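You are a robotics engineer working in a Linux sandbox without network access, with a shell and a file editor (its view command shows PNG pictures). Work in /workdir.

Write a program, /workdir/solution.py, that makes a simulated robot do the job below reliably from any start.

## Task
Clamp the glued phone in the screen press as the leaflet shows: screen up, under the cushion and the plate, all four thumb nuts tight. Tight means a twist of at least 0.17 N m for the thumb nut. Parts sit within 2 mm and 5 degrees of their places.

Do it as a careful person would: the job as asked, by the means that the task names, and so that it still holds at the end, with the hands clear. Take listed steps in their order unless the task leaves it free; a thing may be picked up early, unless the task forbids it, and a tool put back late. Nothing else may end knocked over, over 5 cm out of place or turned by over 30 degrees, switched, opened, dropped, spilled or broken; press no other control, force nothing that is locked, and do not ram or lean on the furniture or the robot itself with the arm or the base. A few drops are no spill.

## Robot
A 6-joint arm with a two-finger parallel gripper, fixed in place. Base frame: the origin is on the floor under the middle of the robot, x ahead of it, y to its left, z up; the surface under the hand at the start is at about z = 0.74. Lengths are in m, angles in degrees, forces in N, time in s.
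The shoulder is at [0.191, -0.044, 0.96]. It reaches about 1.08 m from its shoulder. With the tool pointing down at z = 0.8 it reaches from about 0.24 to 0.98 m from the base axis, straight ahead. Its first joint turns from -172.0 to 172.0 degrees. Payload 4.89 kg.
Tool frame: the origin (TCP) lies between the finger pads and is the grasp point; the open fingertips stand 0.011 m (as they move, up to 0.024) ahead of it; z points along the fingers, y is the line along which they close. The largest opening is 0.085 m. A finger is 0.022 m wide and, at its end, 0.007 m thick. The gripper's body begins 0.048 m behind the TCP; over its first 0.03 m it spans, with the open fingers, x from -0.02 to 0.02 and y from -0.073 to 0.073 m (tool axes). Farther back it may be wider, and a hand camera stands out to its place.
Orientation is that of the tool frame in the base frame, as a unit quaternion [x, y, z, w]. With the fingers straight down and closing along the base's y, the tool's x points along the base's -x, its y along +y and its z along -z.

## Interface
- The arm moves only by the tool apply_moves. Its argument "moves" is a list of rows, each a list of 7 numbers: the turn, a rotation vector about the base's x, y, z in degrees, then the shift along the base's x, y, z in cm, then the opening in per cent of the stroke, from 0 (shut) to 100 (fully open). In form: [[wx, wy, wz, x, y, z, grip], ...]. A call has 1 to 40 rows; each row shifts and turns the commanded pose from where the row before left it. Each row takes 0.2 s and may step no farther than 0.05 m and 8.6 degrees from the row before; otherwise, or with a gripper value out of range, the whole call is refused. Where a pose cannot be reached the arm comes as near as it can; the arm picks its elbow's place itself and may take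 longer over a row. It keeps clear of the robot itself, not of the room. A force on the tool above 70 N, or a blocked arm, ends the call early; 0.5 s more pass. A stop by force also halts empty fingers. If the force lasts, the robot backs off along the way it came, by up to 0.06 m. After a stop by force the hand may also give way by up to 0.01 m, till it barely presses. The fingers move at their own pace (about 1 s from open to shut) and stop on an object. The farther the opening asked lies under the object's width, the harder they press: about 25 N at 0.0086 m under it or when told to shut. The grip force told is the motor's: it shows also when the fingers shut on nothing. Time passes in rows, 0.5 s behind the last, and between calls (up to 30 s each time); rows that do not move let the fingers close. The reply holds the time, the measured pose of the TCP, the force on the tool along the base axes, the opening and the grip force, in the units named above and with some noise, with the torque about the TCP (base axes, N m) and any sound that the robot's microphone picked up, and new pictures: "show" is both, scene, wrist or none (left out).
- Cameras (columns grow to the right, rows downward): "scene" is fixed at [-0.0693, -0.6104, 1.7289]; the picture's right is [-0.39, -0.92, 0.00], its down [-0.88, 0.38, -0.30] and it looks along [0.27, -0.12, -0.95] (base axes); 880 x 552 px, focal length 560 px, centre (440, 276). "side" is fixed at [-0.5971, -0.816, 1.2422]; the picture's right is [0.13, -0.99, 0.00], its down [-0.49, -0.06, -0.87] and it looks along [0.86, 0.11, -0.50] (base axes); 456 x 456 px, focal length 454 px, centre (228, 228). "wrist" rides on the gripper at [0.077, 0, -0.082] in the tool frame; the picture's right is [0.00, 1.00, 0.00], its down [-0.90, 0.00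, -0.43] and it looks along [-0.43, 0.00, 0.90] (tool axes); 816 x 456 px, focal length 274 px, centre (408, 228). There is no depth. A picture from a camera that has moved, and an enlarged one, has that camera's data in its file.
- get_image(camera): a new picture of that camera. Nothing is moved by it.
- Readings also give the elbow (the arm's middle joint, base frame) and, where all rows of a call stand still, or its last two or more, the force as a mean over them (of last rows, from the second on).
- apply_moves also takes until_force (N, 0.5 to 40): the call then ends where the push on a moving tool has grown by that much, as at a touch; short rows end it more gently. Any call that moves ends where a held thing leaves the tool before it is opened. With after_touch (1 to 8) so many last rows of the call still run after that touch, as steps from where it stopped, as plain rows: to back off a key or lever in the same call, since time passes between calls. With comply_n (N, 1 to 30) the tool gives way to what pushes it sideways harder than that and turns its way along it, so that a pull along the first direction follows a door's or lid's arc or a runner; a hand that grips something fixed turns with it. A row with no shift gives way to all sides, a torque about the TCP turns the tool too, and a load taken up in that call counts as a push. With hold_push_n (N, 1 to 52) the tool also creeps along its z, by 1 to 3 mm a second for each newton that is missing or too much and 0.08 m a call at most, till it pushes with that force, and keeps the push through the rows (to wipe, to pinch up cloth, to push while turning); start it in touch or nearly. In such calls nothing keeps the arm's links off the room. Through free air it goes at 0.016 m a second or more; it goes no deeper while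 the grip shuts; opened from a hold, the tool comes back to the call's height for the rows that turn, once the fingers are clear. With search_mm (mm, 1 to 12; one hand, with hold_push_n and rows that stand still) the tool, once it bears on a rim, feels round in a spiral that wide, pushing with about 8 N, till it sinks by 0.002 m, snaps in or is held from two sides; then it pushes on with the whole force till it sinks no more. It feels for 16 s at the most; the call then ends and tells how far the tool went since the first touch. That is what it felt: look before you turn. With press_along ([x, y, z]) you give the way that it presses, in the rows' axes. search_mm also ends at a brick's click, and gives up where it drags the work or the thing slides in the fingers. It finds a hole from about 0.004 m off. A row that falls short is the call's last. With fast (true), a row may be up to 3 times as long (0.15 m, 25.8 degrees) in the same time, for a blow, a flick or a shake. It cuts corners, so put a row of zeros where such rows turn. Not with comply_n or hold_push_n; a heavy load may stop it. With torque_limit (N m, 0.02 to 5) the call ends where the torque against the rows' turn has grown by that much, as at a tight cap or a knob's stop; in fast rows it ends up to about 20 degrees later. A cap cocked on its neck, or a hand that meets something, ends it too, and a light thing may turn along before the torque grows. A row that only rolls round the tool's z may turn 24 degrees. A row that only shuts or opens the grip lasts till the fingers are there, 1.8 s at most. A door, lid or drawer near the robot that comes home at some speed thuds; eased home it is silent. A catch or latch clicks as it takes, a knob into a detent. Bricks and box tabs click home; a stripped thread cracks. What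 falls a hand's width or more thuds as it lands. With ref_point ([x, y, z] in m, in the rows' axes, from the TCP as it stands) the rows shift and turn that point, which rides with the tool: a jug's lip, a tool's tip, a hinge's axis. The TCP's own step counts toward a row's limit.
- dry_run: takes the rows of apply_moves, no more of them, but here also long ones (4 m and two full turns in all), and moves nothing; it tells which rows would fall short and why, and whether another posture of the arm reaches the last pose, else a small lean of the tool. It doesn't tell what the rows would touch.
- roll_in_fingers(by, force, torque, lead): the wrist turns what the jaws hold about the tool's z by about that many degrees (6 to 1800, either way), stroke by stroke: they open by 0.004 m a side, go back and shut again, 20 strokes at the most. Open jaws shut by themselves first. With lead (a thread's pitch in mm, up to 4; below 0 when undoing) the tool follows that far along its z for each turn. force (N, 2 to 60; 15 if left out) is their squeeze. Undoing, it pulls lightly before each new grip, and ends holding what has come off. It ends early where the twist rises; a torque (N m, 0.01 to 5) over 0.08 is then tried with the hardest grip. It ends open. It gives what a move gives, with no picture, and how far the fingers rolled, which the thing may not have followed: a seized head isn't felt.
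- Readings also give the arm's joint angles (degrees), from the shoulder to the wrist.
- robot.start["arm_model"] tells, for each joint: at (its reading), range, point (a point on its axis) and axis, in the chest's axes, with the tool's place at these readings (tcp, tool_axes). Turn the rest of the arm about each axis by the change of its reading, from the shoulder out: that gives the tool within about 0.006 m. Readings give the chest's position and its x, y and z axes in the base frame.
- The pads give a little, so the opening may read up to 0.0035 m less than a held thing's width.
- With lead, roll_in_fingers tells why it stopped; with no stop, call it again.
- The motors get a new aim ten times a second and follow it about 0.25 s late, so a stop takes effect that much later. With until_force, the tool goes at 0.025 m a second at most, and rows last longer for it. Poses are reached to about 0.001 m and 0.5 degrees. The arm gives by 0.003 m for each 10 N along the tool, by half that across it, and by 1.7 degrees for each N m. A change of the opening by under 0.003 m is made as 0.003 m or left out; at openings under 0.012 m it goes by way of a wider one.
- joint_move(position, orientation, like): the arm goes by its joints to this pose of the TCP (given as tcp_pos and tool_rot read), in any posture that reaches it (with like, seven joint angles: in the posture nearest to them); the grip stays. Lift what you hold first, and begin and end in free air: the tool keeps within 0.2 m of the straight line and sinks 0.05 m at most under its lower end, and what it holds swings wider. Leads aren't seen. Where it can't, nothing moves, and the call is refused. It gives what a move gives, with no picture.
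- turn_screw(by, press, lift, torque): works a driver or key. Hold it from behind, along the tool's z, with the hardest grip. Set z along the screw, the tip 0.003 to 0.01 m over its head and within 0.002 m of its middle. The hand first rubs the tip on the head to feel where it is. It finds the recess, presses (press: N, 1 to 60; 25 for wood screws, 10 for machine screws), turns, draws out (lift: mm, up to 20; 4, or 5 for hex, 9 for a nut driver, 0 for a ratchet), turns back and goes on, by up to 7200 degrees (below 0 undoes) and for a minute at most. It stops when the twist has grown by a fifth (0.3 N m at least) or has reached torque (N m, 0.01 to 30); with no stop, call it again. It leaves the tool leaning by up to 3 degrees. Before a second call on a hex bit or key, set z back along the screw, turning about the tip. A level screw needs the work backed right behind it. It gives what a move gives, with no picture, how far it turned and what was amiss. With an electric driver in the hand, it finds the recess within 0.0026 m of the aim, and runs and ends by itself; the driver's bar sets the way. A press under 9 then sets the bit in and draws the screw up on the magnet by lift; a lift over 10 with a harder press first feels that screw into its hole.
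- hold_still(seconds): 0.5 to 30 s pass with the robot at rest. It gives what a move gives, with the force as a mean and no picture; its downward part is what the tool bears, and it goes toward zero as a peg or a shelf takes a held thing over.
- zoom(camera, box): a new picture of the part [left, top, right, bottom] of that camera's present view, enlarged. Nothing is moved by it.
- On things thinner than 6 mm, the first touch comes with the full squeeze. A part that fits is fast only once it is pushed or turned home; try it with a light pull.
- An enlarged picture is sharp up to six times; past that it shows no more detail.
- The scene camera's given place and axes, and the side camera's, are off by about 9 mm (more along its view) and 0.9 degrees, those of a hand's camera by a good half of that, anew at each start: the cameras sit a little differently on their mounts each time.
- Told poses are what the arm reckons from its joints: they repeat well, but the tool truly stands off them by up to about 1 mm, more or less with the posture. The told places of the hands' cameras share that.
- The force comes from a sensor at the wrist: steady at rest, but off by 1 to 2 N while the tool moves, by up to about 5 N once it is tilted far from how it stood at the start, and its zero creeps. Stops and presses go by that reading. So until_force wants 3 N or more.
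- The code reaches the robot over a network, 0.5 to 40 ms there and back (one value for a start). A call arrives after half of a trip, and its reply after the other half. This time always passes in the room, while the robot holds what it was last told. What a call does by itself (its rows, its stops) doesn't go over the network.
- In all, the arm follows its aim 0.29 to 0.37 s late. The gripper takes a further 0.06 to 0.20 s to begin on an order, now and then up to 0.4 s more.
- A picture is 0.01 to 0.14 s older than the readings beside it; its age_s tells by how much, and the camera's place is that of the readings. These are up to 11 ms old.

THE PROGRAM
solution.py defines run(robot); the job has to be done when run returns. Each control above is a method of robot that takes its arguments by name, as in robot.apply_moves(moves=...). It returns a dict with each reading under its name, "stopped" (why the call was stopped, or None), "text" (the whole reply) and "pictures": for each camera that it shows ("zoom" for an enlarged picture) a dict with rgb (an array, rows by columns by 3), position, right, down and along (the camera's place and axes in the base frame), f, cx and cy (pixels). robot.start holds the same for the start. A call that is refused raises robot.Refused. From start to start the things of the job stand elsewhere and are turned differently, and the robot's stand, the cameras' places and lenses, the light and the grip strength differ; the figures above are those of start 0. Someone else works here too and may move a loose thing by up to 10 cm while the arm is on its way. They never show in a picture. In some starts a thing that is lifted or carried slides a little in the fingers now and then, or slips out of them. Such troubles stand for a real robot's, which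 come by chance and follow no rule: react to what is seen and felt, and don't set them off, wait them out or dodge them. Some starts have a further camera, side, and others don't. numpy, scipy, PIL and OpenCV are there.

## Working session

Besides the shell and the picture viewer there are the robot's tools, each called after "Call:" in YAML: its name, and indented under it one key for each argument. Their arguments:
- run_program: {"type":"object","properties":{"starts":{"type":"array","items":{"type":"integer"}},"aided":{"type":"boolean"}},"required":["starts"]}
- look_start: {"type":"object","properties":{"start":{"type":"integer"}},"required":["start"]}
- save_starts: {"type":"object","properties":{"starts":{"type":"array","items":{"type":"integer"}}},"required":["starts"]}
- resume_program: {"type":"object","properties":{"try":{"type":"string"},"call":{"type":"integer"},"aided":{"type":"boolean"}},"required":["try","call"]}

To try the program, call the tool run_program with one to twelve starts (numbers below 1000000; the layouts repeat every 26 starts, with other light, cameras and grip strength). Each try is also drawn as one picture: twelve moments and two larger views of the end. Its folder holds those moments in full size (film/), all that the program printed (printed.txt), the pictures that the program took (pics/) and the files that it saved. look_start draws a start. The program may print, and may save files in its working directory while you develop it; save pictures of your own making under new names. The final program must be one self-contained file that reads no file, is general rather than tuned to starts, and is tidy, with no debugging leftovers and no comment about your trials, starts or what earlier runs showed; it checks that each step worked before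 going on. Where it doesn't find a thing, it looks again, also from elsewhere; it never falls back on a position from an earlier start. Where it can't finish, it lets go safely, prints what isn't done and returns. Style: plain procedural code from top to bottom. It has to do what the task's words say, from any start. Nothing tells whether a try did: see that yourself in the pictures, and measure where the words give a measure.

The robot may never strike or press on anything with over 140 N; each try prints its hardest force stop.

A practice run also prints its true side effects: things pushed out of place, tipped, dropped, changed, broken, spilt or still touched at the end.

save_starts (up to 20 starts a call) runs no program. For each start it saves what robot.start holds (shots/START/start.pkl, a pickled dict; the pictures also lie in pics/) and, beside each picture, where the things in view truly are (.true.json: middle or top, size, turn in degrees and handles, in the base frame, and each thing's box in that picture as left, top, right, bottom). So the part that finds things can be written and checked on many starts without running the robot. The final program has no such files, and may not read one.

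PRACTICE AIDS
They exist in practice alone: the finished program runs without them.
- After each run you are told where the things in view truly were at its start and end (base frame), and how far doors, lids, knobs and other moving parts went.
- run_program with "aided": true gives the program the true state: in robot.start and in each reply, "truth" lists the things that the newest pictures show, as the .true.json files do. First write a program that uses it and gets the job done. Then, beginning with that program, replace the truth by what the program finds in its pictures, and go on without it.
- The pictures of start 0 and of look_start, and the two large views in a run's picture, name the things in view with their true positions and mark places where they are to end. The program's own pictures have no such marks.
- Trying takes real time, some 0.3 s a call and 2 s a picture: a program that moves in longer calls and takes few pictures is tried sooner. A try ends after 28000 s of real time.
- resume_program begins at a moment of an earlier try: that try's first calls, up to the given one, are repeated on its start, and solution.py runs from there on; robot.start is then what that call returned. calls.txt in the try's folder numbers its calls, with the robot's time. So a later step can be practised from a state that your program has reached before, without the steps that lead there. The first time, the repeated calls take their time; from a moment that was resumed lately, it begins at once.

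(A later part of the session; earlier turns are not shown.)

```bash
cd /workdir && grep -h -A2 "send 40 {'hold_push_n': 4}" runs/010_start{0,1,2,4,15,21}/log.txt | cut -c1-190 | grep -v "^--" | head -90
```

```text
  271.2      send 40 {'hold_push_n': 4} (0.1572,-0.7410,0.8176 y-72.8 t0.8) F [2.8, 2.3, 2.6] w 0.024 
  272.8      send 9 {'until_force': 3.0} (0.1573,-0.7410,0.8176 y-72.9 t0.7) F [0.8, 0.9, 0.3] w 0.024 stopped in row 5: the force on the tool changed by as much as was aske
  274.1      go (0.1572,-0.7410,0.8176 y-72.8 t0.8) miss [0. 0. 0.] 0.11 1.3s j7 160 cl 0.088
  378.1      send 40 {'hold_push_n': 4} (0.3148,-0.8009,0.8167 y-61.4 t0.6) F [0.0, 4.0, 3.9] w 0.0244 
  380.9      send 9 {'until_force': 3.0} (0.3148,-0.8009,0.8167 y-61.5 t0.5) F [0.0, 1.2, -1.1] w 0.0244 stopped in row 9: the force on the tool changed by as much as was aske
  382.1      go (0.3148,-0.8009,0.8167 y-61.4 t0.6) miss [0. 0. 0.] 0.13 1.2s j7 160 cl 0.067
  506.8      send 40 {'hold_push_n': 4} (0.2263,-0.6857,0.8166 y-67.0 t0.9) F [-0.7, 0.5, 4.0] w 0.0248 
  509.3      send 9 {'until_force': 3.0} (0.2263,-0.6857,0.8166 y-67.2 t0.9) F [-1.0, 1.2, -1.6] w 0.0248 stopped in row 9: the force on the tool changed by as much as was aske
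  510.6      go (0.2263,-0.6857,0.8166 y-67.0 t0.9) miss [0. 0. 0.] 0.16 1.3s j7 160 cl 0.091
  621.6      send 40 {'hold_push_n': 4} (0.2451,-0.8543,0.8176 y-67.0 t0.7) F [0.4, 3.9, 3.5] w 0.024 
  622.8      send 9 {'until_force': 3.0} (0.2451,-0.8542,0.8176 y-67.0 t0.8) F [0.5, 0.7, 0.3] w 0.024 stopped in row 3: the force on the tool changed by as much as was aske
  624.1      go (0.2451,-0.8543,0.8176 y-67.0 t0.7) miss [0. 0. 0.] 0.11 1.3s j7 161 cl 0.078
  207.6      send 40 {'hold_push_n': 4} (0.1003,-0.6063,0.8194 y-79.1 t1.0) F [-0.8, -0.1, 3.8] w 0.0244 
  209.8      send 9 {'until_force': 3.0} (0.1003,-0.6062,0.8194 y-79.0 t1.1) F [-0.6, 0.7, -0.1] w 0.0244 stopped in row 8: the force on the tool changed by as much as was aske
  211.1      go (0.1003,-0.6063,0.8194 y-79.1 t1.0) miss [0.1 0.  0. ] 0.25 1.3s j7 160 cl 0.022
  308.4      send 40 {'hold_push_n': 4} (0.1191,-0.7732,0.8187 y-75.6 t1.6) F [-1.0, -0.1, 3.6] w 0.0249 
  310.6      send 9 {'until_force': 3.0} (0.1191,-0.7732,0.8187 y-75.4 t1.6) F [-0.8, 1.0, 0.0] w 0.0249 stopped in row 8: the force on the tool changed by as much as was aske
  311.9      go (0.1191,-0.7732,0.8187 y-75.6 t1.6) miss [0. 0. 0.] 0.32 1.3s j7 160 cl 0.087
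  407.8      send 40 {'hold_push_n': 4} (0.1803,-0.6431,0.8177 y-71.0 t1.1) F [-1.3, 0.4, 1.3] w 0.0244 
  409.7      send 9 {'until_force': 3.0} (0.1803,-0.6431,0.8177 y-71.0 t1.2) F [-1.0, 1.4, 0.2] w 0.0244 stopped in row 7: the force on the tool changed by as much as was aske
  411.0      go (0.1803,-0.6431,0.8177 y-71.0 t1.1) miss [ 0.  -0.1  0. ] 0.26 1.3s j7 160 cl 0.059
  506.7      send 40 {'hold_push_n': 4} (0.0394,-0.7362,0.8189 y-82.5 t1.3) F [-2.2, 4.4, 3.1] w 0.0241 
  508.1      send 9 {'until_force': 3.0} (0.0394,-0.7361,0.8189 y-82.5 t1.3) F [-0.4, 0.6, 1.3] w 0.0241 stopped in row 4: the force on the tool changed by as much as was aske
  509.3      go (0.0394,-0.7362,0.8189 y-82.5 t1.3) miss [0. 0. 0.] 0.11 1.2s j7 160 cl 0.046
  174.5      send 40 {'hold_push_n': 4} (0.6819,-0.3597,0.8168 y-20.9 t0.8) F [-1.0, 0.8, 3.9] w 0.0248 
  177.1      send 9 {'until_force': 3.0} (0.6819,-0.3597,0.8168 y-20.7 t0.7) F [0.4, 1.1, -1.4] w 0.0248 stopped in row 9: the force on the tool changed by as much as was aske
  178.3      go (0.6819,-0.3597,0.8168 y-20.9 t0.8) miss [0. 0. 0.] 0.18 1.2s j7 160 cl 0.118
  275.2      send 40 {'hold_push_n': 4} (0.5347,-0.4436,0.8173 y-35.3 t1.0) F [-2.5, -1.2, 1.9] w 0.0248 
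  276.2      send 9 {'until_force': 3.0} (0.5347,-0.4436,0.8173 y-35.4 t1.0) F [-0.2, -0.2, -0.1] w 0.0248 stopped in row 3: the force on the tool changed by as much as was aske
  277.5      go (0.5347,-0.4436,0.8173 y-35.3 t1.0) miss [0. 0. 0.] 0.44 1.3s j7 160 cl 0.185
  378.4      send 40 {'hold_push_n': 4} (0.6791,-0.4475,0.8172 y-26.0 t0.8) F [0.4, 0.0, 2.2] w 0.0248 
  380.9      send 9 {'until_force': 3.0} (0.6791,-0.4475,0.8172 y-25.9 t0.8) F [-0.1, 0.2, -0.7] w 0.0248 stopped in row 9: the force on the tool changed by as much as was aske
  382.1      go (0.6791,-0.4475,0.8172 y-26.0 t0.8) miss [0. 0. 0.] 0.14 1.2s j7 160 cl 0.125
  484.8      send 40 {'hold_push_n': 4} (0.5369,-0.3552,0.8159 y-29.7 t1.5) F [3.6, 0.8, 3.3] w 0.024 
  485.8      send 9 {'until_force': 3.0} (0.5369,-0.3551,0.8159 y-29.5 t1.6) F [1.1, -0.1, -0.6] w 0.024 stopped in row 3: the force on the tool changed by as much as was aske
  487.1      go (0.5369,-0.3552,0.8159 y-29.7 t1.5) miss [0.1 0.  0. ] 0.11 1.3s j7 160 cl 0.179
  198.3      send 40 {'hold_push_n': 4} (0.7121,0.1362,0.8171 y20.4 t0.5) F [0.1, -0.4, 2.5] w 0.0245 
  200.7      send 9 {'until_force': 3.0} (0.7121,0.1362,0.8171 y20.4 t0.5) F [-0.2, -0.3, -0.8] w 0.0245 stopped in row 9: the force on the tool changed by as much as was aske
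  202.0      go (0.7121,0.1362,0.8171 y20.4 t0.5) miss [0. 0. 0.] 0.0 1.3s j7 160 cl 0.258
  303.0      send 40 {'hold_push_n': 4} (0.6528,-0.0215,0.8152 y4.8 t0.8) F [-0.2, -1.5, 2.6] w 0.0241 
  305.3      send 9 {'until_force': 3.0} (0.6528,-0.0215,0.8152 y4.9 t0.9) F [-0.7, -0.2, -0.8] w 0.0241 stopped in row 9: the force on the tool changed by as much as was aske
  306.6      go (0.6528,-0.0215,0.8152 y4.8 t0.8) miss [0.1 0.  0. ] 0.28 1.3s j7 160 cl 0.264
  410.4      send 40 {'hold_push_n': 4} (0.7677,0.0665,0.8160 y14.7 t1.3) F [-3.2, 0.9, 2.6] w 0.0245 
  412.8      send 9 {'until_force': 3.0} (0.7677,0.0665,0.8160 y14.7 t1.3) F [-0.8, -0.2, -0.9] w 0.0245 stopped in row 9: the force on the tool changed by as much as was aske
  414.2      go (0.7677,0.0665,0.8160 y14.7 t1.3) miss [0. 0. 0.] 0.34 1.4s j7 160 cl 0.273
  533.7      send 40 {'hold_push_n': 4} (0.5989,0.0475,0.8159 y8.8 t1.3) F [-0.6, 0.1, 2.4] w 0.0245 
  536.1      send 9 {'until_force': 3.0} (0.5989,0.0475,0.8159 y8.9 t1.3) F [-0.9, 0.1, -0.7] w 0.0245 stopped in row 9: the force on the tool changed by as much as was aske
  537.4      go (0.5989,0.0475,0.8159 y8.8 t1.3) miss [0. 0. 0.] 0.16 1.3s j7 162 cl 0.245
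  222.6      send 40 {'hold_push_n': 4} (0.5375,0.4362,0.8166 y50.1 t1.0) F [-1.9, -1.5, 4.9] w 0.0248 
  225.1      send 9 {'until_force': 3.0} (0.5375,0.4362,0.8166 y50.2 t1.0) F [-0.8, -1.0, -0.2] w 0.0248 stopped in row 9: the force on the tool changed by as much as was aske
  226.3      go (0.5375,0.4362,0.8166 y50.1 t1.0) miss [0. 0. 0.] 0.1 1.2s j7 160 cl 0.255
  348.2      send 40 {'hold_push_n': 4} (0.3979,0.3423,0.8174 y48.9 t0.9) F [-3.5, 0.1, 2.5] w 0.0243 
  349.6      send 9 {'until_force': 3.0} (0.3979,0.3423,0.8174 y48.9 t0.9) F [-0.8, -0.1, -1.0] w 0.0243 stopped in row 5: the force on the tool changed by as much as was aske
  350.9      go (0.3979,0.3423,0.8174 y48.9 t0.9) miss [0. 0. 0.] 0.0 1.3s j7 160 cl 0.247
  451.5      send 40 {'hold_push_n': 4} (0.5421,0.3488,0.8167 y42.8 t0.8) F [-1.9, -4.0, 0.9] w 0.0243 
  453.0      send 9 {'until_force': 3.0} (0.5421,0.3488,0.8167 y42.8 t0.8) F [-0.7, -1.0, 0.3] w 0.0243 stopped in row 5: the force on the tool changed by as much as was aske
  454.2      go (0.5421,0.3488,0.8167 y42.8 t0.8) miss [0. 0. 0.] 0.16 1.2s j7 160 cl 0.258
  552.0      send 40 {'hold_push_n': 4} (0.3934,0.4292,0.8164 y58.3 t0.8) F [-2.1, -4.0, 3.5] w 0.0248 
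  553.6      send 9 {'until_force': 3.0} (0.3934,0.4292,0.8164 y58.2 t0.8) F [-0.5, -0.7, 0.2] w 0.0248 stopped in row 6: the force on the tool changed by as much as was aske
  554.9      go (0.3934,0.4292,0.8164 y58.3 t0.8) miss [0. 0. 0.] 0.16 1.3s j7 160 cl 0.297
  216.3      send 40 {'hold_push_n': 4} (0.6295,-0.5390,0.8170 y-33.6 t0.4) F [-3.6, 2.8, 4.1] w 0.0248 
  218.8      send 9 {'until_force': 3.0} (0.6295,-0.5389,0.8170 y-33.6 t0.4) F [0.2, 0.8, -0.5] w 0.0248 stopped in row 9: the force on the tool changed by as much as was aske
  220.1      go (0.6295,-0.5390,0.8170 y-33.6 t0.4) miss [0.1 0.1 0. ] 0.27 1.3s j7 160 cl 0.247
  373.4      send 40 {'hold_push_n': 4} (0.5778,-0.6992,0.8162 y-42.7 t1.0) F [-3.3, 2.5, 2.7] w 0.0239 
  374.5      send 9 {'until_force': 3.0} (0.5778,-0.6992,0.8162 y-42.7 t1.0) F [-0.5, 0.1, 0.2] w 0.0239 stopped in row 3: the force on the tool changed by as much as was aske
  375.8      go (0.5778,-0.6992,0.8162 y-42.7 t1.0) miss [0. 0. 0.] 0.11 1.3s j7 160 cl 0.263
  480.8      send 40 {'hold_push_n': 4} (0.6875,-0.6053,0.8158 y-32.6 t0.4) F [-0.4, 0.5, 3.0] w 0.0248 
  483.3      send 9 {'until_force': 3.0} (0.6875,-0.6053,0.8158 y-32.7 t0.4) F [0.4, -0.4, -3.3] w 0.0248 
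  483.3      !! start_nut Mishap("the nut's thread didn't take")
```

```bash
cd /workdir && sed -n 195,300p runs/010_start21/log.txt | cut -c1-200
```

```text
  284.4    <- (0.6078,-0.3945,0.7399 y1.7 t0.0)
  284.4    pick nut (0.6078,-0.3945,0.7399 y0.0 t0.0) [[0 0 0] [15 0 0] [30 0 0] [45 0 0] [60 0 0] [75 0 0]]
  285.9      go (0.6078,-0.3945,0.8449 y60.0 t0.0) miss [ 0.1 -0.6  0.1] 0.25 1.5s j7 73 cl 0.213
  287.4      go (0.6078,-0.3945,0.7910 y60.0 t0.0) miss [ 0.2  0.3 -0.5] 0.25 1.5s j7 73 cl 0.232
  287.4      fit w30 e72 s1e-05 share 0.96 d [0.  0.3 0. ] [-0.  0. -3.] (0.6078,-0.3942,0.7399 y-3.0 t0.0)
  290.5      send 12 {'until_force': 4.0} (0.6075,-0.3945,0.7677 y59.6 t0.3) F [0.2, 0.2, 0.1] w 0.0391 
  293.9    start_nut 1
  300.5      go (0.5690,-0.6305,0.8449 y-82.3 t0.0) miss [-0.7  1.   0.4] 0.42 6.6s j7 -158 cl 0.235
  300.5      fit w31 e72 s0.002 share 0.90 d [-1.2  0.3 -1. ] [-0.1  0.7  0. ] (0.5686,-0.6289,0.8167 y-82.4 t1.2)
  300.5      held (-0.0009,-0.0003,0.0289 y-0.0 t0.7) w 0.0248
  300.5      fit w32 e20 s1e-05 share 0.95 d [-0.5  0.4  0. ] [ 0.   0.  -2.5] (0.5778,-0.6995,0.7399 y-2.5 t0.0)
  300.5      lower_onto (0.5778,-0.6995,0.7894 y-82.3 t0.0) 0.053
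  302.3        go (0.5775,-0.7001,0.8449 y-82.3 t0.7) miss [-0.4  0.4  0.4] 0.38 1.8s j7 -160 cl 0.261
  304.4        send 7 {'until_force': 4.0} (0.5785,-0.7004,0.8251 y-82.5 t0.8) F [0.0, 0.3, -0.6] w 0.0248 
  306.8        send 11 {'until_force': 4.0} (0.5786,-0.7005,0.8209 y-82.5 t0.8) F [0.1, -0.3, 0.3] w 0.0248 stopped in row 9: the force on the tool changed by as much as was aske
  324.0        send 4 {'hold_push_n': 8, 'search_mm': 4} (0.5781,-0.7010,0.8208 y-83.1 t1.0) F [-3.0, -1.8, 7.7] w 0.0248 
  324.0      <- False
  326.8      go (0.5690,-0.6305,0.8449 y-82.3 t0.0) miss [ 0.1 -0.  -0.2] 0.46 1.7s j7 -159 cl 0.235
  326.8      fit w33 e72 s0.002 share 0.88 d [-0.3 -0.  -0.1] [-0.1  0.9  0. ] (0.5696,-0.6301,0.8158 y-81.9 t1.7)
  326.8      held (-0.0011,-0.0003,0.0290 y-0.0 t1.6) w 0.0244
  326.8      fit w34 e20 s1e-05 share 0.80 d [-0.1  0.   0. ] [0. 0. 0.] (0.5782,-0.6998,0.7399 y0.0 t0.0)
  326.8      lower_onto (0.5782,-0.6998,0.7894 y-82.3 t0.0) 0.053
  328.6        go (0.5779,-0.7002,0.8449 y-82.3 t1.6) miss [0.  0.4 0.9] 0.27 1.8s j7 -160 cl 0.259
  330.7        send 7 {'until_force': 4.0} (0.5778,-0.7006,0.8255 y-82.5 t1.4) F [0.3, 0.2, -0.9] w 0.0244 
  333.2        send 12 {'until_force': 4.0} (0.5775,-0.7006,0.8210 y-82.5 t1.8) F [0.3, 0.1, 0.2] w 0.0244 stopped in row 10: the force on the tool changed by as much as was ask
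  350.4        send 4 {'hold_push_n': 8, 'search_mm': 4} (0.5768,-0.7013,0.8209 y-83.2 t2.1) F [-2.1, 0.4, 8.4] w 0.0244 
  350.4      <- False
  353.2      go (0.5690,-0.6305,0.8449 y-82.3 t0.0) miss [-0.5  0.8  0.3] 0.24 1.7s j7 -158 cl 0.235
  353.2      fit w35 e72 s0.002 share 0.86 d [-0.1 -0.  -0.1] [-0.1  0.1  0. ] (0.5690,-0.6289,0.8165 y-82.1 t1.8)
  353.2      held (-0.0012,-0.0003,0.0291 y-0.0 t1.7) w 0.0244
  353.2      fit w36 e20 s1e-05 share 0.90 d [-0.2  0.4  0. ] [-0.   0.  -2.2] (0.5782,-0.6995,0.7399 y-2.2 t0.0)
  353.2      lower_onto (0.5782,-0.6995,0.7894 y-82.3 t0.0) 0.053
  355.0        go (0.5778,-0.6999,0.8449 y-82.3 t1.7) miss [-0.1 -0.4  0.3] 0.27 1.8s j7 -160 cl 0.259
  357.1        send 7 {'until_force': 4.0} (0.5776,-0.6999,0.8256 y-82.1 t1.5) F [0.0, 0.4, -0.4] w 0.0244 
  359.7        send 12 {'until_force': 4.0} (0.5778,-0.6995,0.8202 y-82.7 t1.9) F [-0.3, 0.9, 0.3] w 0.0244 stopped in row 10: the force on the tool changed by as much as was ask
  364.8        send 4 {'hold_push_n': 8, 'search_mm': 4} (0.5776,-0.6993,0.8170 y-82.7 t1.2) F [0.3, 0.5, 0.5] w 0.0244 stopped in row 4: it sank and bears again, or is held from two sides; 
  364.8      <- True
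  373.4      send 40 {'hold_push_n': 4} (0.5778,-0.6992,0.8162 y-42.7 t1.0) F [-3.3, 2.5, 2.7] w 0.0239 
  374.5      send 9 {'until_force': 3.0} (0.5778,-0.6992,0.8162 y-42.7 t1.0) F [-0.5, 0.1, 0.2] w 0.0239 stopped in row 3: the force on the tool changed by as much as was aske
  375.8      go (0.5778,-0.6992,0.8162 y-42.7 t1.0) miss [0. 0. 0.] 0.11 1.3s j7 160 cl 0.263
  377.5    run_down 1
  382.2      go (0.5782,-0.6995,0.8161 y-82.3 t0.0) miss [ 0.1 -0.  -0.1] 0.44 1.3s j7 -160 cl 0.266
  387.8      send 14 {'torque_limit': 0.1} (0.5778,-0.6994,0.8152 y-41.9 t0.2) F [-0.4, -0.2, 2.0] w 0.0248 
  393.8      go (0.5782,-0.6995,0.8152 y-82.3 t0.0) miss [-0.5 -0.7  0.3] 0.19 1.3s j7 -160 cl 0.266
  399.8      send 14 {'torque_limit': 0.1} (0.5770,-0.6987,0.8146 y-42.7 t0.1) F [-5.3, 4.7, 1.2] w 0.0244 
  406.2      go (0.5782,-0.6995,0.8143 y-82.3 t0.0) miss [-0.4 -0.4  0.2] 0.35 1.3s j7 -160 cl 0.266
  411.1      send 14 {'torque_limit': 0.1} (0.5779,-0.6999,0.8135 y-42.6 t0.3) F [-0.3, -0.4, 1.8] w 0.0248 
  417.1      go (0.5782,-0.6995,0.8134 y-82.3 t0.0) miss [ 0.1 -0.3 -0.5] 0.3 1.3s j7 -160 cl 0.266
  423.4      send 14 {'torque_limit': 0.1} (0.5781,-0.6995,0.8121 y-42.2 t0.3) F [-0.6, -0.8, -0.7] w 0.0248 
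  429.3      go (0.5782,-0.6995,0.8125 y-82.3 t0.0) miss [-0.1 -0.  -0.5] 0.3 1.3s j7 -160 cl 0.266
  433.8      send 14 {'torque_limit': 0.1} (0.5779,-0.6996,0.8112 y-42.1 t0.1) F [-0.5, -0.5, -0.6] w 0.0239 
  435.1  put_nut_on 2
  435.1    look_at_press
  439.4      go (0.6038,-0.6190,0.8449 y41.1 t0.0) miss [-0.2 -1.1 -0.6] 0.19 3.2s j7 81 cl 0.251
  439.4      fit w37 e208 s1e-05 share 0.89 d [-0.2 -0.2 -0. ] [ 0. -0.  0.] (0.6038,-0.6192,0.7399 y41.1 t0.0)
  439.4    <- pic37
  439.4    ready_press
  439.4    find nut
  443.0      go (0.8332,-0.1434,0.8449 y90.0 t0.0) miss [-0.5  0.1  0. ] 0.3 3.6s j7 70 cl 0.168
  443.0      sightings pic38 nut [0.8332, -0.1434, 0.74] 0.14 -> [[1 (0.8347,-0.1519,0.7399 y0.0 t0.0)] [0.9814 (0.6967,-0.1699,0.7399 y0.0 t0.0)]]
  443.0      fit w38 e72 s1e-05 share 1.00 d [-0.3 -0.4  0. ] [0.  0.  0.1] (0.8344,-0.1523,0.7399 y0.1 t0.0)
  443.0    <- (0.8344,-0.1523,0.7399 y0.1 t0.0)
  443.0    pick nut (0.8344,-0.1523,0.7399 y0.0 t0.0) [[0 0 0] [15 0 0] [30 0 0] [45 0 0] [60 0 0] [75 0 0]]
  444.4      go (0.8344,-0.1523,0.8449 y90.0 t0.0) miss [ 0.6 -0.7 -0.4] 0.16 1.4s j7 69 cl 0.160
  445.9      go (0.8344,-0.1523,0.7910 y90.0 t0.0) miss [-0.1  0.1 -0.1] 0.32 1.5s j7 69 cl 0.145
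  445.9      fit w39 e72 s1e-05 share 0.94 d [-0.   0.7  0. ] [ 0.   0.  -2.4] (0.8344,-0.1516,0.7399 y-2.4 t0.0)
  449.0      send 12 {'until_force': 4.0} (0.8346,-0.1505,0.7670 y90.0 t0.4) F [0.1, -0.2, -0.8] w 0.0391 
  452.3    start_nut 2
  458.4      go (0.6666,-0.5380,0.8449 y-72.8 t0.0) miss [-0.1 -0.4 -0.9] 0.29 6.1s j7 -158 cl 0.223
  458.4      fit w40 e72 s0.002 share 1.00 d [-1.2  0.4 -0.8] [-0.2  0.9  0. ] (0.6663,-0.5368,0.8163 y-72.8 t1.1)
  458.4      held (-0.0021,-0.0004,0.0281 y-0.0 t0.9) w 0.0248
  458.4      fit w41 e20 s1e-05 share 0.95 d [-0.8 -0.3  0. ] [0.  0.  3.8] (0.6865,-0.6051,0.7399 y3.8 t0.0)
  458.4      lower_onto (0.6865,-0.6051,0.7894 y-72.8 t0.0) 0.053
  460.2        go (0.6866,-0.6069,0.8449 y-72.8 t0.9) miss [-0.4  0.8  0.3] 0.28 1.8s j7 -160 cl 0.204
  462.3        send 7 {'until_force': 4.0} (0.6872,-0.6071,0.8244 y-72.8 t1.1) F [0.2, 0.0, -0.9] w 0.0248 
  464.6        send 11 {'until_force': 4.0} (0.6871,-0.6072,0.8204 y-72.8 t1.1) F [-0.1, -0.4, 0.1] w 0.0248 stopped in row 9: the force on the tool changed by as much as was aske
  472.1        send 4 {'hold_push_n': 8, 'search_mm': 4} (0.6867,-0.6056,0.8167 y-72.8 t0.5) F [0.5, 0.3, 0.5] w 0.0248 stopped in row 4: it sank and bears again, or is held from two sides; 
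  472.1      <- True
  480.8      send 40 {'hold_push_n': 4} (0.6875,-0.6053,0.8158 y-32.6 t0.4) F [-0.4, 0.5, 3.0] w 0.0248 
  483.3      send 9 {'until_force': 3.0} (0.6875,-0.6053,0.8158 y-32.7 t0.4) F [0.4, -0.4, -3.3] w 0.0248 
  483.3      !! start_nut Mishap("the nut's thread didn't take")
  483.3    !! put_nut_on Mishap("the nut's thread didn't take")
  483.3  make_safe
  483.3    put_down
  486.6      go (0.7472,-0.5013,0.8449 y-32.7 t0.9) miss [ 0.5 -1.4  0.8] 0.11 2.1s j7 167 cl 0.162
  488.0      send 18 {'until_force': 4.0} (0.7495,-0.5016,0.8417 y-32.6 t1.4) F [1.1, 0.0, -15.0] w 0.0244 stopped in row 4: the force on the tool changed by as much as was aske
  490.3  look_at_press
  493.4    go (0.6038,-0.6192,0.8449 y41.1 t0.0) miss [-0.6 -0.5  0. ] 0.41 3.1s j7 80 cl 0.251
  493.4    fit w42 e208 s1e-05 share 0.05 d [-1.4 -9.3  0. ] [ 0.  -0.  10.3] (0.6089,-0.6271,0.7399 y51.4 t0.0)
  493.4    find base
  494.8      go (0.6038,-0.6192,0.8449 y41.1 t0.0) miss [-0.1  0.3  0.1] 0.44 1.4s j7 81 cl 0.251
  494.8      sightings pic43 base [0.6038, -0.6192, 0.7399] 0.14 -> []
  494.8      sightings pic base [0.6767, -0.5339, 0.74] 0.5 -> [[0.4947 (1.0707,-0.9229,0.7399 y90.0 t0.0)]]
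  494.8      !! find Mishap('the base is out of reach')
  494.8    !! look_at_press Mishap('the base is out of reach')
  494.8  make_safe
  498.1  look_at_press
  499.4    go (0.6038,-0.6192,0.8449 y41.1 t0.0) miss [0.7 0.  0.2] 0.27 1.3s j7 81 cl 0.251
  499.4    fit w44 e208 s1e-05 share 0.05 d [-1.3 -8.9  0. ] [ 0.  -0.   8.8] (0.6086,-0.6267,0.7399 y49.9 t0.0)
  499.4    find base
  499.4      sightings pic base [0.6767, -0.5339, 0.74] 0.5 -> [[0.494 (1.0707,-0.9229,0.7399 y90.0 t0.0)]]
  499.4      !! find Mishap('the base is out of reach')
  499.4    !! look_at_press Mishap('the base is out of reach')
  499.4  make_safe
  501.9  look_at_press
  503.1    go (0.6038,-0.6192,0.8449 y41.1 t0.0) miss [-1.  -0.3 -0.3] 0.27 1.2s j7 80 cl 0.251
```

```bash
cd /workdir && grep -H "Mishap\|Giving" runs/010_*/printed.txt | cut -c1-170 | uniq -c; for r in runs/010_*; do grep -H -B6 -m3 "slipped" $r/log.txt | cut -c1-200 | head -8; done
```

```text
      1 runs/010_start0/printed.txt:Mishap: the fingers didn't meet the phone.
      1 runs/010_start0/printed.txt:Mishap: the cushion slipped out of the fingers.
      3 runs/010_start0/printed.txt:Mishap: the nut slipped out of the fingers.
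      1 runs/010_start1/printed.txt:Mishap: a nut isn't on its stud.
      1 runs/010_start10/printed.txt:Mishap: the cushion doesn't lie right in the press.
      1 runs/010_start10/printed.txt:Mishap: the cushion doesn't go into the press.
      4 runs/010_start10/printed.txt:Mishap: the cushion doesn't lie right in the press.
      1 runs/010_start10/printed.txt:Giving up: it failed six times.
      1 runs/010_start11/printed.txt:Mishap: the phone is no longer where it was seen.
      1 runs/010_start11/printed.txt:Mishap: the phone doesn't lie right in the press.
      4 runs/010_start11/printed.txt:Mishap: the phone is no longer where it was seen.
      1 runs/010_start11/printed.txt:Giving up: it failed six times.
      6 runs/010_start12/printed.txt:Mishap: the press isn't where it was seen.
      1 runs/010_start12/printed.txt:Giving up: it failed six times.
      1 runs/010_start15/printed.txt:Mishap: the plate is no longer where it was seen.
      1 runs/010_start15/printed.txt:Mishap: the press has been moved.
      6 runs/010_start18/printed.txt:Mishap: the cushion doesn't lie right in the press.
      1 runs/010_start18/printed.txt:Giving up: it failed six times.
      1 runs/010_start2/printed.txt:Mishap: the phone is no longer where it was seen.
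      1 runs/010_start21/printed.txt:Mishap: the nut's thread didn't take.
      5 runs/010_start21/printed.txt:Mishap: the base is out of reach.
      1 runs/010_start21/printed.txt:Giving up: it failed six times.
      6 runs/010_start24/printed.txt:Mishap: the base can't be found.
      1 runs/010_start24/printed.txt:Giving up: it failed six times.
      1 runs/010_start4/printed.txt:Mishap: a nut turns without getting tight.
      1 runs/010_start8/printed.txt:Mishap: the base can't be found.
      1 runs/010_start8/printed.txt:Mishap: the cushion slipped out of the fingers.
      1 runs/010_start8/printed.txt:Mishap: the plate slipped out of the fingers.
      2 runs/010_start8/printed.txt:Mishap: the press has been moved.
      1 runs/010_start8/printed.txt:Mishap: the nut is out of reach.
runs/010_start0/log.txt-  122.2    pick cushion (0.0583,-0.8543,0.7397 y13.4 t0.0) [[0 0 0] [0 0 0.012] [0 0 -0.012] [180 0 0] [180 0 0.012] [180 0 -0.012]]
runs/010_start0/log.txt-  124.0      go (0.0583,-0.8543,0.8447 y-166.6 t81.2) miss [ 0.1 -0.5  0.3] 0.36 1.8s j7 -113 cl 0.115
runs/010_start0/log.txt-  125.5      go (0.0583,-0.8543,0.7805 y-166.6 t81.2) miss [-0.   0.1 -0.5] 0.28 1.5s j7 -113 cl 0.126
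runs/010_start0/log.txt-  125.5      fit w16 e126 s1e-05 share 1.00 d [-0.2 -0.2 -0. ] [ 0. -0. -0.] (0.0581,-0.8546,0.7397 y13.4 t0.0)
runs/010_start0/log.txt-  128.3      send 10 {'until_force': 4.0} (0.0585,-0.8541,0.7610 y-166.4 t0.3) F [-0.5, -0.4, 1.1] w 0.0724 
runs/010_start0/log.txt-  132.2    place cushion
runs/010_start0/log.txt:  134.8      !! place Mishap('the cushion slipped out of the fingers')
runs/010_start0/log.txt:  134.8    !! put_in Mishap('the cushion slipped out of the fingers')
runs/010_start8/log.txt-  148.4    <- (0.0968,-0.8663,0.7407 y120.4 t0.0)
runs/010_start8/log.txt-  148.4    pick cushion (0.0968,-0.8663,0.7407 y120.4 t0.0) [[0 0 0] [0 0 0.012] [0 0 -0.012] [180 0 0] [180 0 0.012] [180 0 -0.012]]
runs/010_start8/log.txt-  150.3      go (0.0968,-0.8663,0.8457 y120.4 t0.0) miss [ 0.1 -0.7  0.4] 0.26 1.9s j7 -37 cl 0.132
runs/010_start8/log.txt-  151.7      go (0.0968,-0.8663,0.7815 y120.4 t0.0) miss [ 0.3  0.3 -0.1] 0.11 1.4s j7 -37 cl 0.141
runs/010_start8/log.txt-  151.7      fit w17 e126 s1e-05 share 1.00 d [0.2 0.1 0. ] [ 0.  0. -0.] (0.0966,-0.8662,0.7407 y120.4 t0.0)
runs/010_start8/log.txt-  154.4      send 10 {'until_force': 4.0} (0.0973,-0.8659,0.7609 y120.4 t0.1) F [0.1, -0.3, 0.2] w 0.0725 
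runs/010_start8/log.txt:  158.3      !! pick Mishap('the cushion slipped out of the fingers')
runs/010_start8/log.txt:  158.3    !! put_in Mishap('the cushion slipped out of the fingers')
```

```bash
cd /workdir && grep -B2 -A12 "!! \(place\|pick\|start_nut\|put_down\) Mishap('the .* slipped" runs/010_start0/log.txt runs/010_start8/log.txt -h | cut -c1-190 | grep -v "make_safe\|<- pic"; cat runs/010_start0/printed.txt | head -20
```

```text
  128.3      send 10 {'until_force': 4.0} (0.0585,-0.8541,0.7610 y-166.4 t0.3) F [-0.5, -0.4, 1.1] w 0.0724 
  132.2    place cushion
  134.8      !! place Mishap('the cushion slipped out of the fingers')
  134.8    !! put_in Mishap('the cushion slipped out of the fingers')
  136.3  look_at_press
  138.0    go (0.2350,-0.7698,0.8447 y126.7 t0.0) miss [ 0.2  0.2 -0.4] 0.2 1.7s j7 -34 cl 0.124
  138.0    fit w17 e190 s1e-05 share 0.81 d [-0.1 -0.4 -0. ] [-0.  0. -0.] (0.2354,-0.7696,0.7397 y126.7 t0.0)
  138.0  put_in cushion
  138.0    ready_press
  138.0    find cushion
  139.8      go (0.1393,-0.8419,0.8447 y126.5 t0.0) miss [-0.9 -0.5 -0.1] 0.11 1.8s j7 -40 cl 0.129
  139.8      sightings pic18 cushion [0.1393, -0.8419, 0.7397] 0.14 -> [[0.8651 (0.1593,-0.8439,0.7397 y125.0 t0.0)]]
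  139.8      fit w18 e126 s1e-05 share 0.49 d [-4.2  1.   0. ] [ 0.   0.  -0.6] (0.1609,-0.8479,0.7397 y124.4 t0.0)
--
  203.3      send 12 {'until_force': 4.0} (0.3768,-0.5234,0.7680 y150.0 t0.2) F [0.5, 0.1, 0.2] w 0.0392 
  206.5    start_nut 0
  208.6      !! start_nut Mishap('the nut slipped out of the fingers')
  208.6    !! put_nut_on Mishap('the nut slipped out of the fingers')
  209.9  look_at_press
  213.1    go (0.2358,-0.7702,0.8447 y126.4 t0.0) miss [ 0.3  0.3 -0.5] 0.11 3.2s j7 -33 cl 0.125
  213.1    fit w29 e208 s1e-05 share 1.00 d [-0.4 -0.2 -0. ] [0.  0.  0.1] (0.2361,-0.7704,0.7397 y126.5 t0.0)
  213.1  put_nut_on 0
  213.1    look_at_press
  214.4      go (0.2361,-0.7704,0.8447 y126.5 t0.0) miss [ 0.1  0.6 -0.4] 0.12 1.3s j7 -33 cl 0.125
  214.4      fit w30 e208 s1e-05 share 1.00 d [ 0.1  0.1 -0. ] [ 0.  0. -0.] (0.2360,-0.7704,0.7397 y126.5 t0.0)
  214.4    ready_press
--
  223.0      send 12 {'until_force': 4.0} (0.3127,-0.5490,0.7675 y165.1 t0.5) F [0.2, 0.5, -0.6] w 0.0392 
  226.2    start_nut 0
  227.7      !! start_nut Mishap('the nut slipped out of the fingers')
  227.7    !! put_nut_on Mishap('the nut slipped out of the fingers')
  228.8  look_at_press
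  231.8    go (0.2360,-0.7704,0.8447 y126.5 t0.0) miss [-0.5  0.   0. ] 0.31 3.0s j7 -33 cl 0.125
  231.8    fit w33 e208 s1e-05 share 1.00 d [ 0.2 -0.3 -0. ] [ 0.  0. -0.] (0.2361,-0.7701,0.7397 y126.5 t0.0)
  231.8  put_nut_on 0
  231.8    look_at_press
  233.1      go (0.2361,-0.7701,0.8447 y126.5 t0.0) miss [ 0.1 -0.6  0.2] 0.47 1.3s j7 -34 cl 0.125
  233.1      fit w34 e208 s1e-05 share 1.00 d [ 0.2  0.2 -0. ] [ 0.  0. -0.] (0.2358,-0.7701,0.7397 y126.4 t0.0)
  233.1    ready_press
--
  452.5      send 12 {'until_force': 4.0} (0.5152,-0.6456,0.7672 y-30.1 t0.3) F [-0.2, 0.5, -0.9] w 0.0388 
  455.7    start_nut 2
  462.8      !! start_nut Mishap('the nut slipped out of the fingers')
  462.8    !! put_nut_on Mishap('the nut slipped out of the fingers')
  463.9  look_at_press
  467.7    go (0.2365,-0.7705,0.8447 y126.6 t0.0) miss [-0.6 -0.6  0.1] 0.31 3.8s j7 -34 cl 0.125
  467.7    fit w47 e208 s1e-05 share 0.92 d [ 0.5  0.7 -0. ] [ 0.  -0.  -0.1] (0.2356,-0.7705,0.7397 y126.5 t0.0)
  467.7  put_nut_on 2
  467.7    look_at_press
  469.0      go (0.2356,-0.7705,0.8447 y126.5 t0.0) miss [0.6 0.2 0.2] 0.45 1.3s j7 -33 cl 0.125
  469.0      fit w48 e208 s1e-05 share 0.92 d [ 0.1 -0.2 -0. ] [ 0. -0.  0.] (0.2357,-0.7702,0.7397 y126.5 t0.0)
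  469.0    ready_press
--
  151.7      fit w17 e126 s1e-05 share 1.00 d [0.2 0.1 0. ] [ 0.  0. -0.] (0.0966,-0.8662,0.7407 y120.4 t0.0)
  154.4      send 10 {'until_force': 4.0} (0.0973,-0.8659,0.7609 y120.4 t0.1) F [0.1, -0.3, 0.2] w 0.0725 
  158.3      !! pick Mishap('the cushion slipped out of the fingers')
  158.3    !! put_in Mishap('the cushion slipped out of the fingers')
  159.7  look_at_press
  162.2    go (0.3451,-0.7379,0.8457 y121.4 t0.0) miss [-0.4 -0.1  0.2] 0.24 2.5s j7 -20 cl 0.157
  162.2    fit w18 e190 s1e-05 share 0.84 d [ 0.1 -0.3  0. ] [-0.  0.  0.] (0.3453,-0.7377,0.7407 y121.4 t0.0)
  162.2  put_in cushion
  162.2    ready_press
  162.2    find cushion
  164.7      go (0.0972,-0.8658,0.8457 y120.4 t0.0) miss [-0.2  0.1  0.4] 0.11 2.5s j7 -37 cl 0.132
  164.7      sightings pic19 cushion [0.0972, -0.8658, 0.7407] 0.14 -> [[0.9901 (0.0972,-0.8678,0.7407 y120.0 t0.0)]]
  164.7      fit w19 e126 s1e-05 share 1.00 d [0.6 0.1 0. ] [ 0.  -0.   0.5] (0.0969,-0.8673,0.7407 y120.5 t0.0)
--
  196.2      fit w24 e208 s1e-05 share 0.99 d [-0.1  0.3 -0. ] [ 0.   0.  -0.1] (0.1134,-0.6471,0.7407 y6.6 t0.0)
  200.3      send 17 {'until_force': 4.0} (0.1135,-0.6474,0.7761 y-173.2 t0.3) F [0.4, -0.3, 0.5] w 0.0403 
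  204.3      !! pick Mishap('the plate slipped out of the fingers')
  204.3    !! put_in Mishap('the plate slipped out of the fingers')
  205.3  look_at_press
  208.1    go (0.3452,-0.7376,0.8457 y121.4 t0.0) miss [-0.6  0.2 -0.3] 0.33 2.8s j7 -20 cl 0.156
  208.1    fit w25 e190 s1e-05 share 0.84 d [ 0.1 -0.1 -0. ] [-0.  0. -0.] (0.3453,-0.7375,0.7407 y121.4 t0.0)
  208.1  put_in plate
  208.1    ready_press
  208.1    find plate
  211.0      go (0.1136,-0.6470,0.8457 y-173.3 t0.0) miss [-0.1 -1.2 -0.5] 0.34 2.9s j7 -104 cl 0.032
  211.0      sightings pic26 plate [0.1136, -0.647, 0.7407] 0.14 -> [[0.9908 (0.1156,-0.6430,0.7407 y5.0 t0.0)]]
  211.0      fit w26 e208 s1e-05 share 0.98 d [-5.6 -0.9 -0. ] [0.  0.  1.4] (0.1101,-0.6444,0.7407 y6.4 t0.0)
Mishap: the fingers didn't meet the phone.
Mishap: the cushion slipped out of the fingers.
Mishap: the nut slipped out of the fingers.
Mishap: the nut slipped out of the fingers.
Mishap: the nut slipped out of the fingers.
Not done: nuts tightened.
sim 1447s real 2533s pics 85
```

```bash
cd /workdir && sed -n 1,45p runs/010_start24/log.txt | cut -c1-220; echo; sed -n 1,34p runs/010_start8/log.txt | cut -c1-220; echo; sed -n 1,30p runs/010_start12/log.txt | cut -c1-200
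```

```text
    0.0  survey
    0.0    sightings pic base [0.1517, -0.8261, 0.74] 0.5 -> [[0.9968 (0.1317,-0.7711,0.7400 y45.0 t0.0)]]
    0.0    sightings pic phone [0.1517, -0.8261, 0.74] 0.5 -> [[0.9552 (-0.0473,-0.7431,0.7400 y60.0 t0.0)] [0.4265 (0.5857,-0.3801,0.7400 y135.0 t0.0)]]
    0.0    sightings pic cushion [0.1517, -0.8261, 0.74] 0.5 -> [[0.9114 (0.0187,-0.8781,0.7400 y145.0 t0.0)]]
    0.0    sightings pic plate [0.1517, -0.8261, 0.74] 0.5 -> [[0.9903 (0.2467,-0.5421,0.7400 y110.0 t0.0)] [0.5296 (0.4957,-0.4971,0.7400 y10.0 t0.0)] [0.5164 (0.1387,-0.7011,0.7400 y45.0 t0.0)] [0.4967 (-0.0713,-0.7881
    0.0    sightings pic nut [0.1517, -0.8261, 0.74] 0.5 -> [[0.9822 (0.4732,-0.6456,0.7400 y0.0 t0.0)] [0.9726 (0.3562,-0.6696,0.7400 y0.0 t0.0)] [0.9378 (0.0772,-0.6846,0.7400 y0.0 t0.0)] [0.9359 (0.2242,-0.8496,0.7400
    0.0    swing_to -101.7
   12.9  calibrate
   12.9    find base
   16.1      go (0.1317,-0.7711,0.8450 y45.0 t0.0) miss [0.  0.3 0.3] 0.12 3.2s j7 40 cl 0.087
   16.1      sightings pic1 base [0.1317, -0.7711, 0.74] 0.14 -> [[0.8394 (0.1437,-0.7731,0.7400 y45.0 t0.0)]]
   16.1      fit w1 e250 s1e-05 share 0.43 d [-6.2 -0.1 -0. ] [-0. -0. -0.] (0.1394,-0.7776,0.7400 y45.0 t0.0)
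   16.1      fit w1 e250 s0.02 share 0.96 d [ 0.1  0.3 -2.7] [0.5 0.4 0.3] (0.1393,-0.7773,0.7373 y45.3 t0.7)
   16.1      sightings pic base [0.1517, -0.8261, 0.74] 0.5 -> []
   16.1      swing_to -56.66
   21.1        go (0.1317,-0.7708,0.9400 y45.1 t0.0) miss [ 0.2 -0.2 -0.3] 0.12 5.0s j7 40 cl 0.070
   27.0      sightings pic base [0.1517, -0.8261, 0.74] 0.5 -> [[0.9971 (0.1317,-0.7711,0.7400 y45.0 t0.0)]]
   27.0      swing_to -146.7
   33.0      sightings pic base [0.1517, -0.8261, 0.74] 0.5 -> [[0.9977 (0.1317,-0.7711,0.7400 y45.0 t0.0)]]
   39.6      go (0.3517,-0.8261,0.9400 y100.7 t0.0) miss [ 0.2 -0.7  0.8] 0.42 6.6s j7 0 cl 0.087
   39.6      sightings pic2 base [0.3519, -0.8268, 0.9408] 0.29 -> [[0.9325 (0.1479,-0.7748,0.7400 y45.0 t0.0)]]
   44.0      go (0.2135,-0.6359,0.9400 y91.8 t0.0) miss [-0.1  0.4  0.6] 0.46 4.4s j7 -0 cl 0.056
   44.0      sightings pic3 base [0.2134, -0.6355, 0.9406] 0.29 -> [[0.8282 (0.1434,-0.7675,0.7400 y45.0 t0.0)]]
   47.8      go (0.0529,-0.6309,0.9400 y77.1 t0.0) miss [-0.2 -0.2  0. ] 0.48 3.8s j7 -0 cl 0.014
   47.8      sightings pic4 base [0.0527, -0.6311, 0.94] 0.29 -> [[0.9031 (0.1367,-0.7671,0.7400 y45.0 t0.0)]]
   53.5      go (0.0163,-0.8789,0.9400 y78.4 t0.0) miss [ 0.3  0.1 -0.5] 0.48 5.7s j7 0 cl 0.121
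   53.5      sightings pic5 base [0.0166, -0.8788, 0.9395] 0.29 -> [[0.4746 (0.1326,-0.7788,0.7400 y45.0 t0.0)]]
   57.7      go (0.2050,-0.8666,0.9400 y90.7 t0.0) miss [ 0.1 -0.3  0.5] 0.23 4.2s j7 -0 cl 0.162
   57.7      sightings pic6 base [0.2051, -0.8669, 0.9405] 0.29 -> [[0.9242 (0.1431,-0.7749,0.7400 y45.0 t0.0)]]
   57.7      !! find Mishap("the base can't be found")
   57.7    !! calibrate Mishap("the base can't be found")
   57.7  make_safe
   60.7  calibrate
   60.7    find base
   60.7      sightings pic base [0.1517, -0.8261, 0.74] 0.5 -> []
   60.7      swing_to -56.66
   69.0      sightings pic base [0.1517, -0.8261, 0.74] 0.5 -> [[0.9972 (0.1317,-0.7711,0.7400 y45.0 t0.0)]]
   75.8      go (0.1317,-0.7711,0.8450 y45.0 t0.0) miss [-0.1 -0.3  1.1] 0.18 6.8s j7 40 cl 0.087
   75.8      sightings pic7 base [0.1317, -0.7711, 0.74] 0.14 -> [[0.8384 (0.1417,-0.7731,0.7400 y45.0 t0.0)]]
   75.8      fit w7 e250 s1e-05 share 0.45 d [-5.  -1.3 -0. ] [-0. -0.  0.] (0.1391,-0.7776,0.7400 y45.0 t0.0)
   75.8      fit w7 e250 s0.02 share 0.93 d [ 0.2  0.3 -2.8] [0.7 0.3 0.3] (0.1390,-0.7772,0.7372 y45.3 t0.7)
   75.8      swing_to -146.7
   78.8        go (0.1316,-0.7714,0.9400 y45.1 t0.0) miss [ 0.2  0.6 -0.7] 0.12 3.0s j7 40 cl 0.070
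   84.0      sightings pic base [0.1517, -0.8261, 0.74] 0.5 -> [[0.997 (0.1347,-0.7711,0.7400 y45.0 t0.0)]]
   90.1      go (0.3517,-0.8261,0.9400 y100.7 t0.0) miss [ 0.7  0.8 -0.7] 0.24 6.1s j7 -0 cl 0.087

    0.0  survey
    0.0    sightings pic base [0.2216, -0.7909, 0.74] 0.5 -> [[0.9984 (0.3306,-0.7479,0.7400 y120.0 t0.0)]]
    0.0    sightings pic phone [0.2216, -0.7909, 0.74] 0.5 -> [[0.9581 (-0.0944,-0.8159,0.7400 y10.0 t0.0)]]
    0.0    sightings pic cushion [0.2216, -0.7909, 0.74] 0.5 -> [[0.9389 (0.0826,-0.8759,0.7400 y120.0 t0.0)]]
    0.0    sightings pic plate [0.2216, -0.7909, 0.74] 0.5 -> [[0.9891 (0.1036,-0.6569,0.7400 y10.0 t0.0)] [0.5356 (0.3196,-0.8159,0.7400 y120.0 t0.0)] [0.5084 (0.5206,-0.3449,0.7400 y125.0 t0.0)] [0.5053 (0.4966,-0.5129
    0.0    sightings pic nut [0.2216, -0.7909, 0.74] 0.5 -> [[0.9901 (0.2611,-0.9014,0.7400 y0.0 t0.0)] [0.9614 (0.4381,-0.6134,0.7400 y0.0 t0.0)] [0.9603 (0.2071,-0.7784,0.7400 y0.0 t0.0)] [0.9509 (0.1771,-0.8654,0.7400
    0.0    swing_to -96.45
   26.2  calibrate
   26.2    find base
   30.3      go (0.3306,-0.7479,0.8450 y120.0 t0.0) miss [ 0.8 -1.7  0.2] 0.39 4.1s j7 -20 cl 0.154
   30.3      sightings pic1 base [0.3306, -0.7479, 0.74] 0.14 -> [[0.9437 (0.3426,-0.7379,0.7400 y120.0 t0.0)]]
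   30.3      fit w1 e250 s1e-05 share 0.50 d [-1.2 -0.5 -0. ] [ 0.  -0.   1.5] (0.3436,-0.7386,0.7400 y121.5 t0.0)
   30.3      fit w1 e250 s0.02 share 0.98 d [-0.3  0.9  2.5] [0.4 0.2 0. ] (0.3430,-0.7393,0.7425 y121.5 t0.4)
   30.3      sightings pic base [0.2216, -0.7909, 0.74] 0.5 -> []
   30.3      swing_to -51.45
   34.8        go (0.3314,-0.7496,0.9400 y120.0 t0.0) miss [0.  0.6 0. ] 0.38 4.5s j7 -20 cl 0.140
   39.9      sightings pic base [0.2216, -0.7909, 0.74] 0.5 -> [[0.9991 (0.3306,-0.7479,0.7400 y120.0 t0.0)]]
   39.9      swing_to -141.4
   44.6      sightings pic base [0.2216, -0.7909, 0.74] 0.5 -> [[0.9988 (0.3306,-0.7479,0.7400 y120.0 t0.0)]]
   49.8      go (0.4216,-0.7909,0.9400 y105.7 t0.0) miss [0.9 0.4 0.3] 0.43 5.2s j7 -0 cl 0.130
   49.8      sightings pic2 base [0.4225, -0.7905, 0.9403] 0.29 -> [[0.9392 (0.3445,-0.7385,0.7400 y120.0 t0.0)]]
   54.3      go (0.2834,-0.6006,0.9400 y98.3 t0.0) miss [ 0.3 -0.4  0.3] 0.34 4.5s j7 0 cl 0.075
   54.3      sightings pic3 base [0.2837, -0.601, 0.9403] 0.29 -> [[0.9497 (0.3417,-0.7350,0.7400 y120.0 t0.0)]]
   58.7      go (0.0598,-0.6733,0.9400 y78.5 t0.0) miss [-0.7 -0.4 -0.1] 0.12 4.4s j7 -0 cl 0.013
   58.7      sightings pic4 base [0.0591, -0.6737, 0.9399] 0.29 -> [[0.9526 (0.3351,-0.7337,0.7400 y120.0 t0.0)]]
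   63.0      go (0.0684,-0.8797,0.9400 y81.8 t0.0) miss [0.9 0.1 0.2] 0.25 4.3s j7 0 cl 0.131
   63.0      sightings pic5 base [0.0693, -0.8796, 0.9402] 0.29 -> []
   67.9      go (0.2631,-0.8628,0.9400 y94.6 t0.0) miss [ 0.1  0.3 -0.1] 0.34 4.9s j7 -0 cl 0.169
   67.9      sightings pic6 base [0.2632, -0.8625, 0.9399] 0.29 -> [[0.6443 (0.3412,-0.7425,0.7400 y125.0 t0.0)]]
   67.9      !! find Mishap("the base can't be found")
   67.9    !! calibrate Mishap("the base can't be found")
   67.9  make_safe
   71.6  calibrate
   71.6    find base

    0.0  survey
    0.0    sightings pic base [0.7126, -0.2006, 0.74] 0.5 -> [[0.9989 (0.5516,-0.2536,0.7400 y100.0 t0.0)]]
    0.0    sightings pic phone [0.7126, -0.2006, 0.74] 0.5 -> [[0.9872 (0.8466,-0.3216,0.7400 y170.0 t0.0)] [0.4458 (1.1916,0.1914,0.7400 y135.0 t0.0)]]
    0.0    sightings pic cushion [0.7126, -0.2006, 0.74] 0.5 -> [[0.9088 (0.6966,-0.4386,0.7400 y160.0 t0.0)]]
    0.0    sightings pic plate [0.7126, -0.2006, 0.74] 0.5 -> [[0.9737 (0.8946,-0.1086,0.7400 y60.0 t0.0)] [0.5507 (1.0956,0.0684,0.7400 y10.0 t0.0)] [0.5189 (0.6036,-0.2916,0.7400 y100.0 t0.0)] [0.50
    0.0    sightings pic nut [0.7126, -0.2006, 0.74] 0.5 -> [[0.9792 (1.0101,-0.2061,0.7400 y0.0 t0.0)] [0.9603 (0.7371,-0.2871,0.7400 y0.0 t0.0)] [0.8948 (0.7071,-0.1701,0.7400 y0.0 t0.0)] [0.8243 (1
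    0.0    swing_to -35.09
   11.9  calibrate
   11.9    find base
   14.6      go (0.5516,-0.2536,0.8450 y100.0 t0.0) miss [ 0.7 -0.6  0. ] 0.37 2.7s j7 39 cl 0.175
   14.6      sightings pic1 base [0.5516, -0.2536, 0.74] 0.14 -> [[0.9228 (0.5296,-0.2516,0.7400 y100.0 t0.0)]]
   14.6      fit w1 e250 s1e-05 share 0.89 d [-2.1  1.1  0. ] [ 0.   0.  -1.7] (0.5289,-0.2539,0.7400 y98.3 t0.0)
   14.6    <- (0.5289,-0.2539,0.7400 y98.3 t0.0)
   17.6    go (0.5289,-0.2539,0.8800 y137.0 t0.0) miss [-0.1  0.3  0.2] 0.33 3.0s j7 0 cl 0.153
   17.6    fit w2 e250 s0.02 share 0.96 d [-5.  -1.4  1.8] [-0.  -0.7  0.1] (0.5310,-0.2586,0.7418 y98.3 t0.7)
   21.9    go (0.5244,-0.3075,0.8400 y12.6 t0.0) miss [-0.9 -0.4  0.3] 0.21 4.3s j7 120 cl 0.164
   21.9    fit w3 e250 s0.02 share 0.80 d [ 5.6 -7.5  2. ] [-1.8  0.2 -0. ] (0.5355,-0.2473,0.7420 y98.2 t1.9)
   27.8    go (0.5371,-0.3071,0.8400 y163.6 t0.0) miss [ 0.1 -1.4  1.1] 0.28 4.9s j7 -30 cl 0.170
   27.8    fit w4 e250 s0.02 share 0.96 d [-7.7 -5.1  1.2] [ 0.5 -0.6  0.1] (0.5350,-0.2608,0.7412 y98.3 t0.8)
   31.3    go (0.5289,-0.2539,0.8400 y-103.0 t0.0) miss [-0.6  0.7  0.4] 0.17 3.5s j7 -120 cl 0.165
   31.3    fit w5 e250 s0.02 share 0.20 d [-5.2 -2.7  0.4] [ 5.5 -2.   1.3] (0.5323,-0.2586,0.7404 y99.4 t5.8)
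   31.3    !! calibrate Mishap("the press isn't where it was seen")
   31.3  make_safe
   33.2  calibrate
   33.2    find base
   34.8      go (0.5289,-0.2539,0.8450 y-81.7 t0.0) miss [-0.6  0.6  0.3] 0.16 1.6s j7 -141 cl 0.164
   34.8      sightings pic6 base [0.5289, -0.2539, 0.74] 0.14 -> [[0.9418 (0.5449,-0.2539,0.7400 y100.0 t0.0)]]
   34.8      fit w6 e250 s1e-05 share 0.61 d [-0.7 -0.6  0. ] [-0.  -0.  -1.7] (0.5456,-0.2544,0.7400 y98.3 t0.0)
   34.8      fit w6 e250 s0.02 share 0.82 d [0.  0.4 1.3] [ 0.3 -0.   0. ] (0.5452,-0.2545,0.7413 y98.3 t0.3)
   34.8    <- (0.5456,-0.2544,0.7400 y98.3 t0.0)
```

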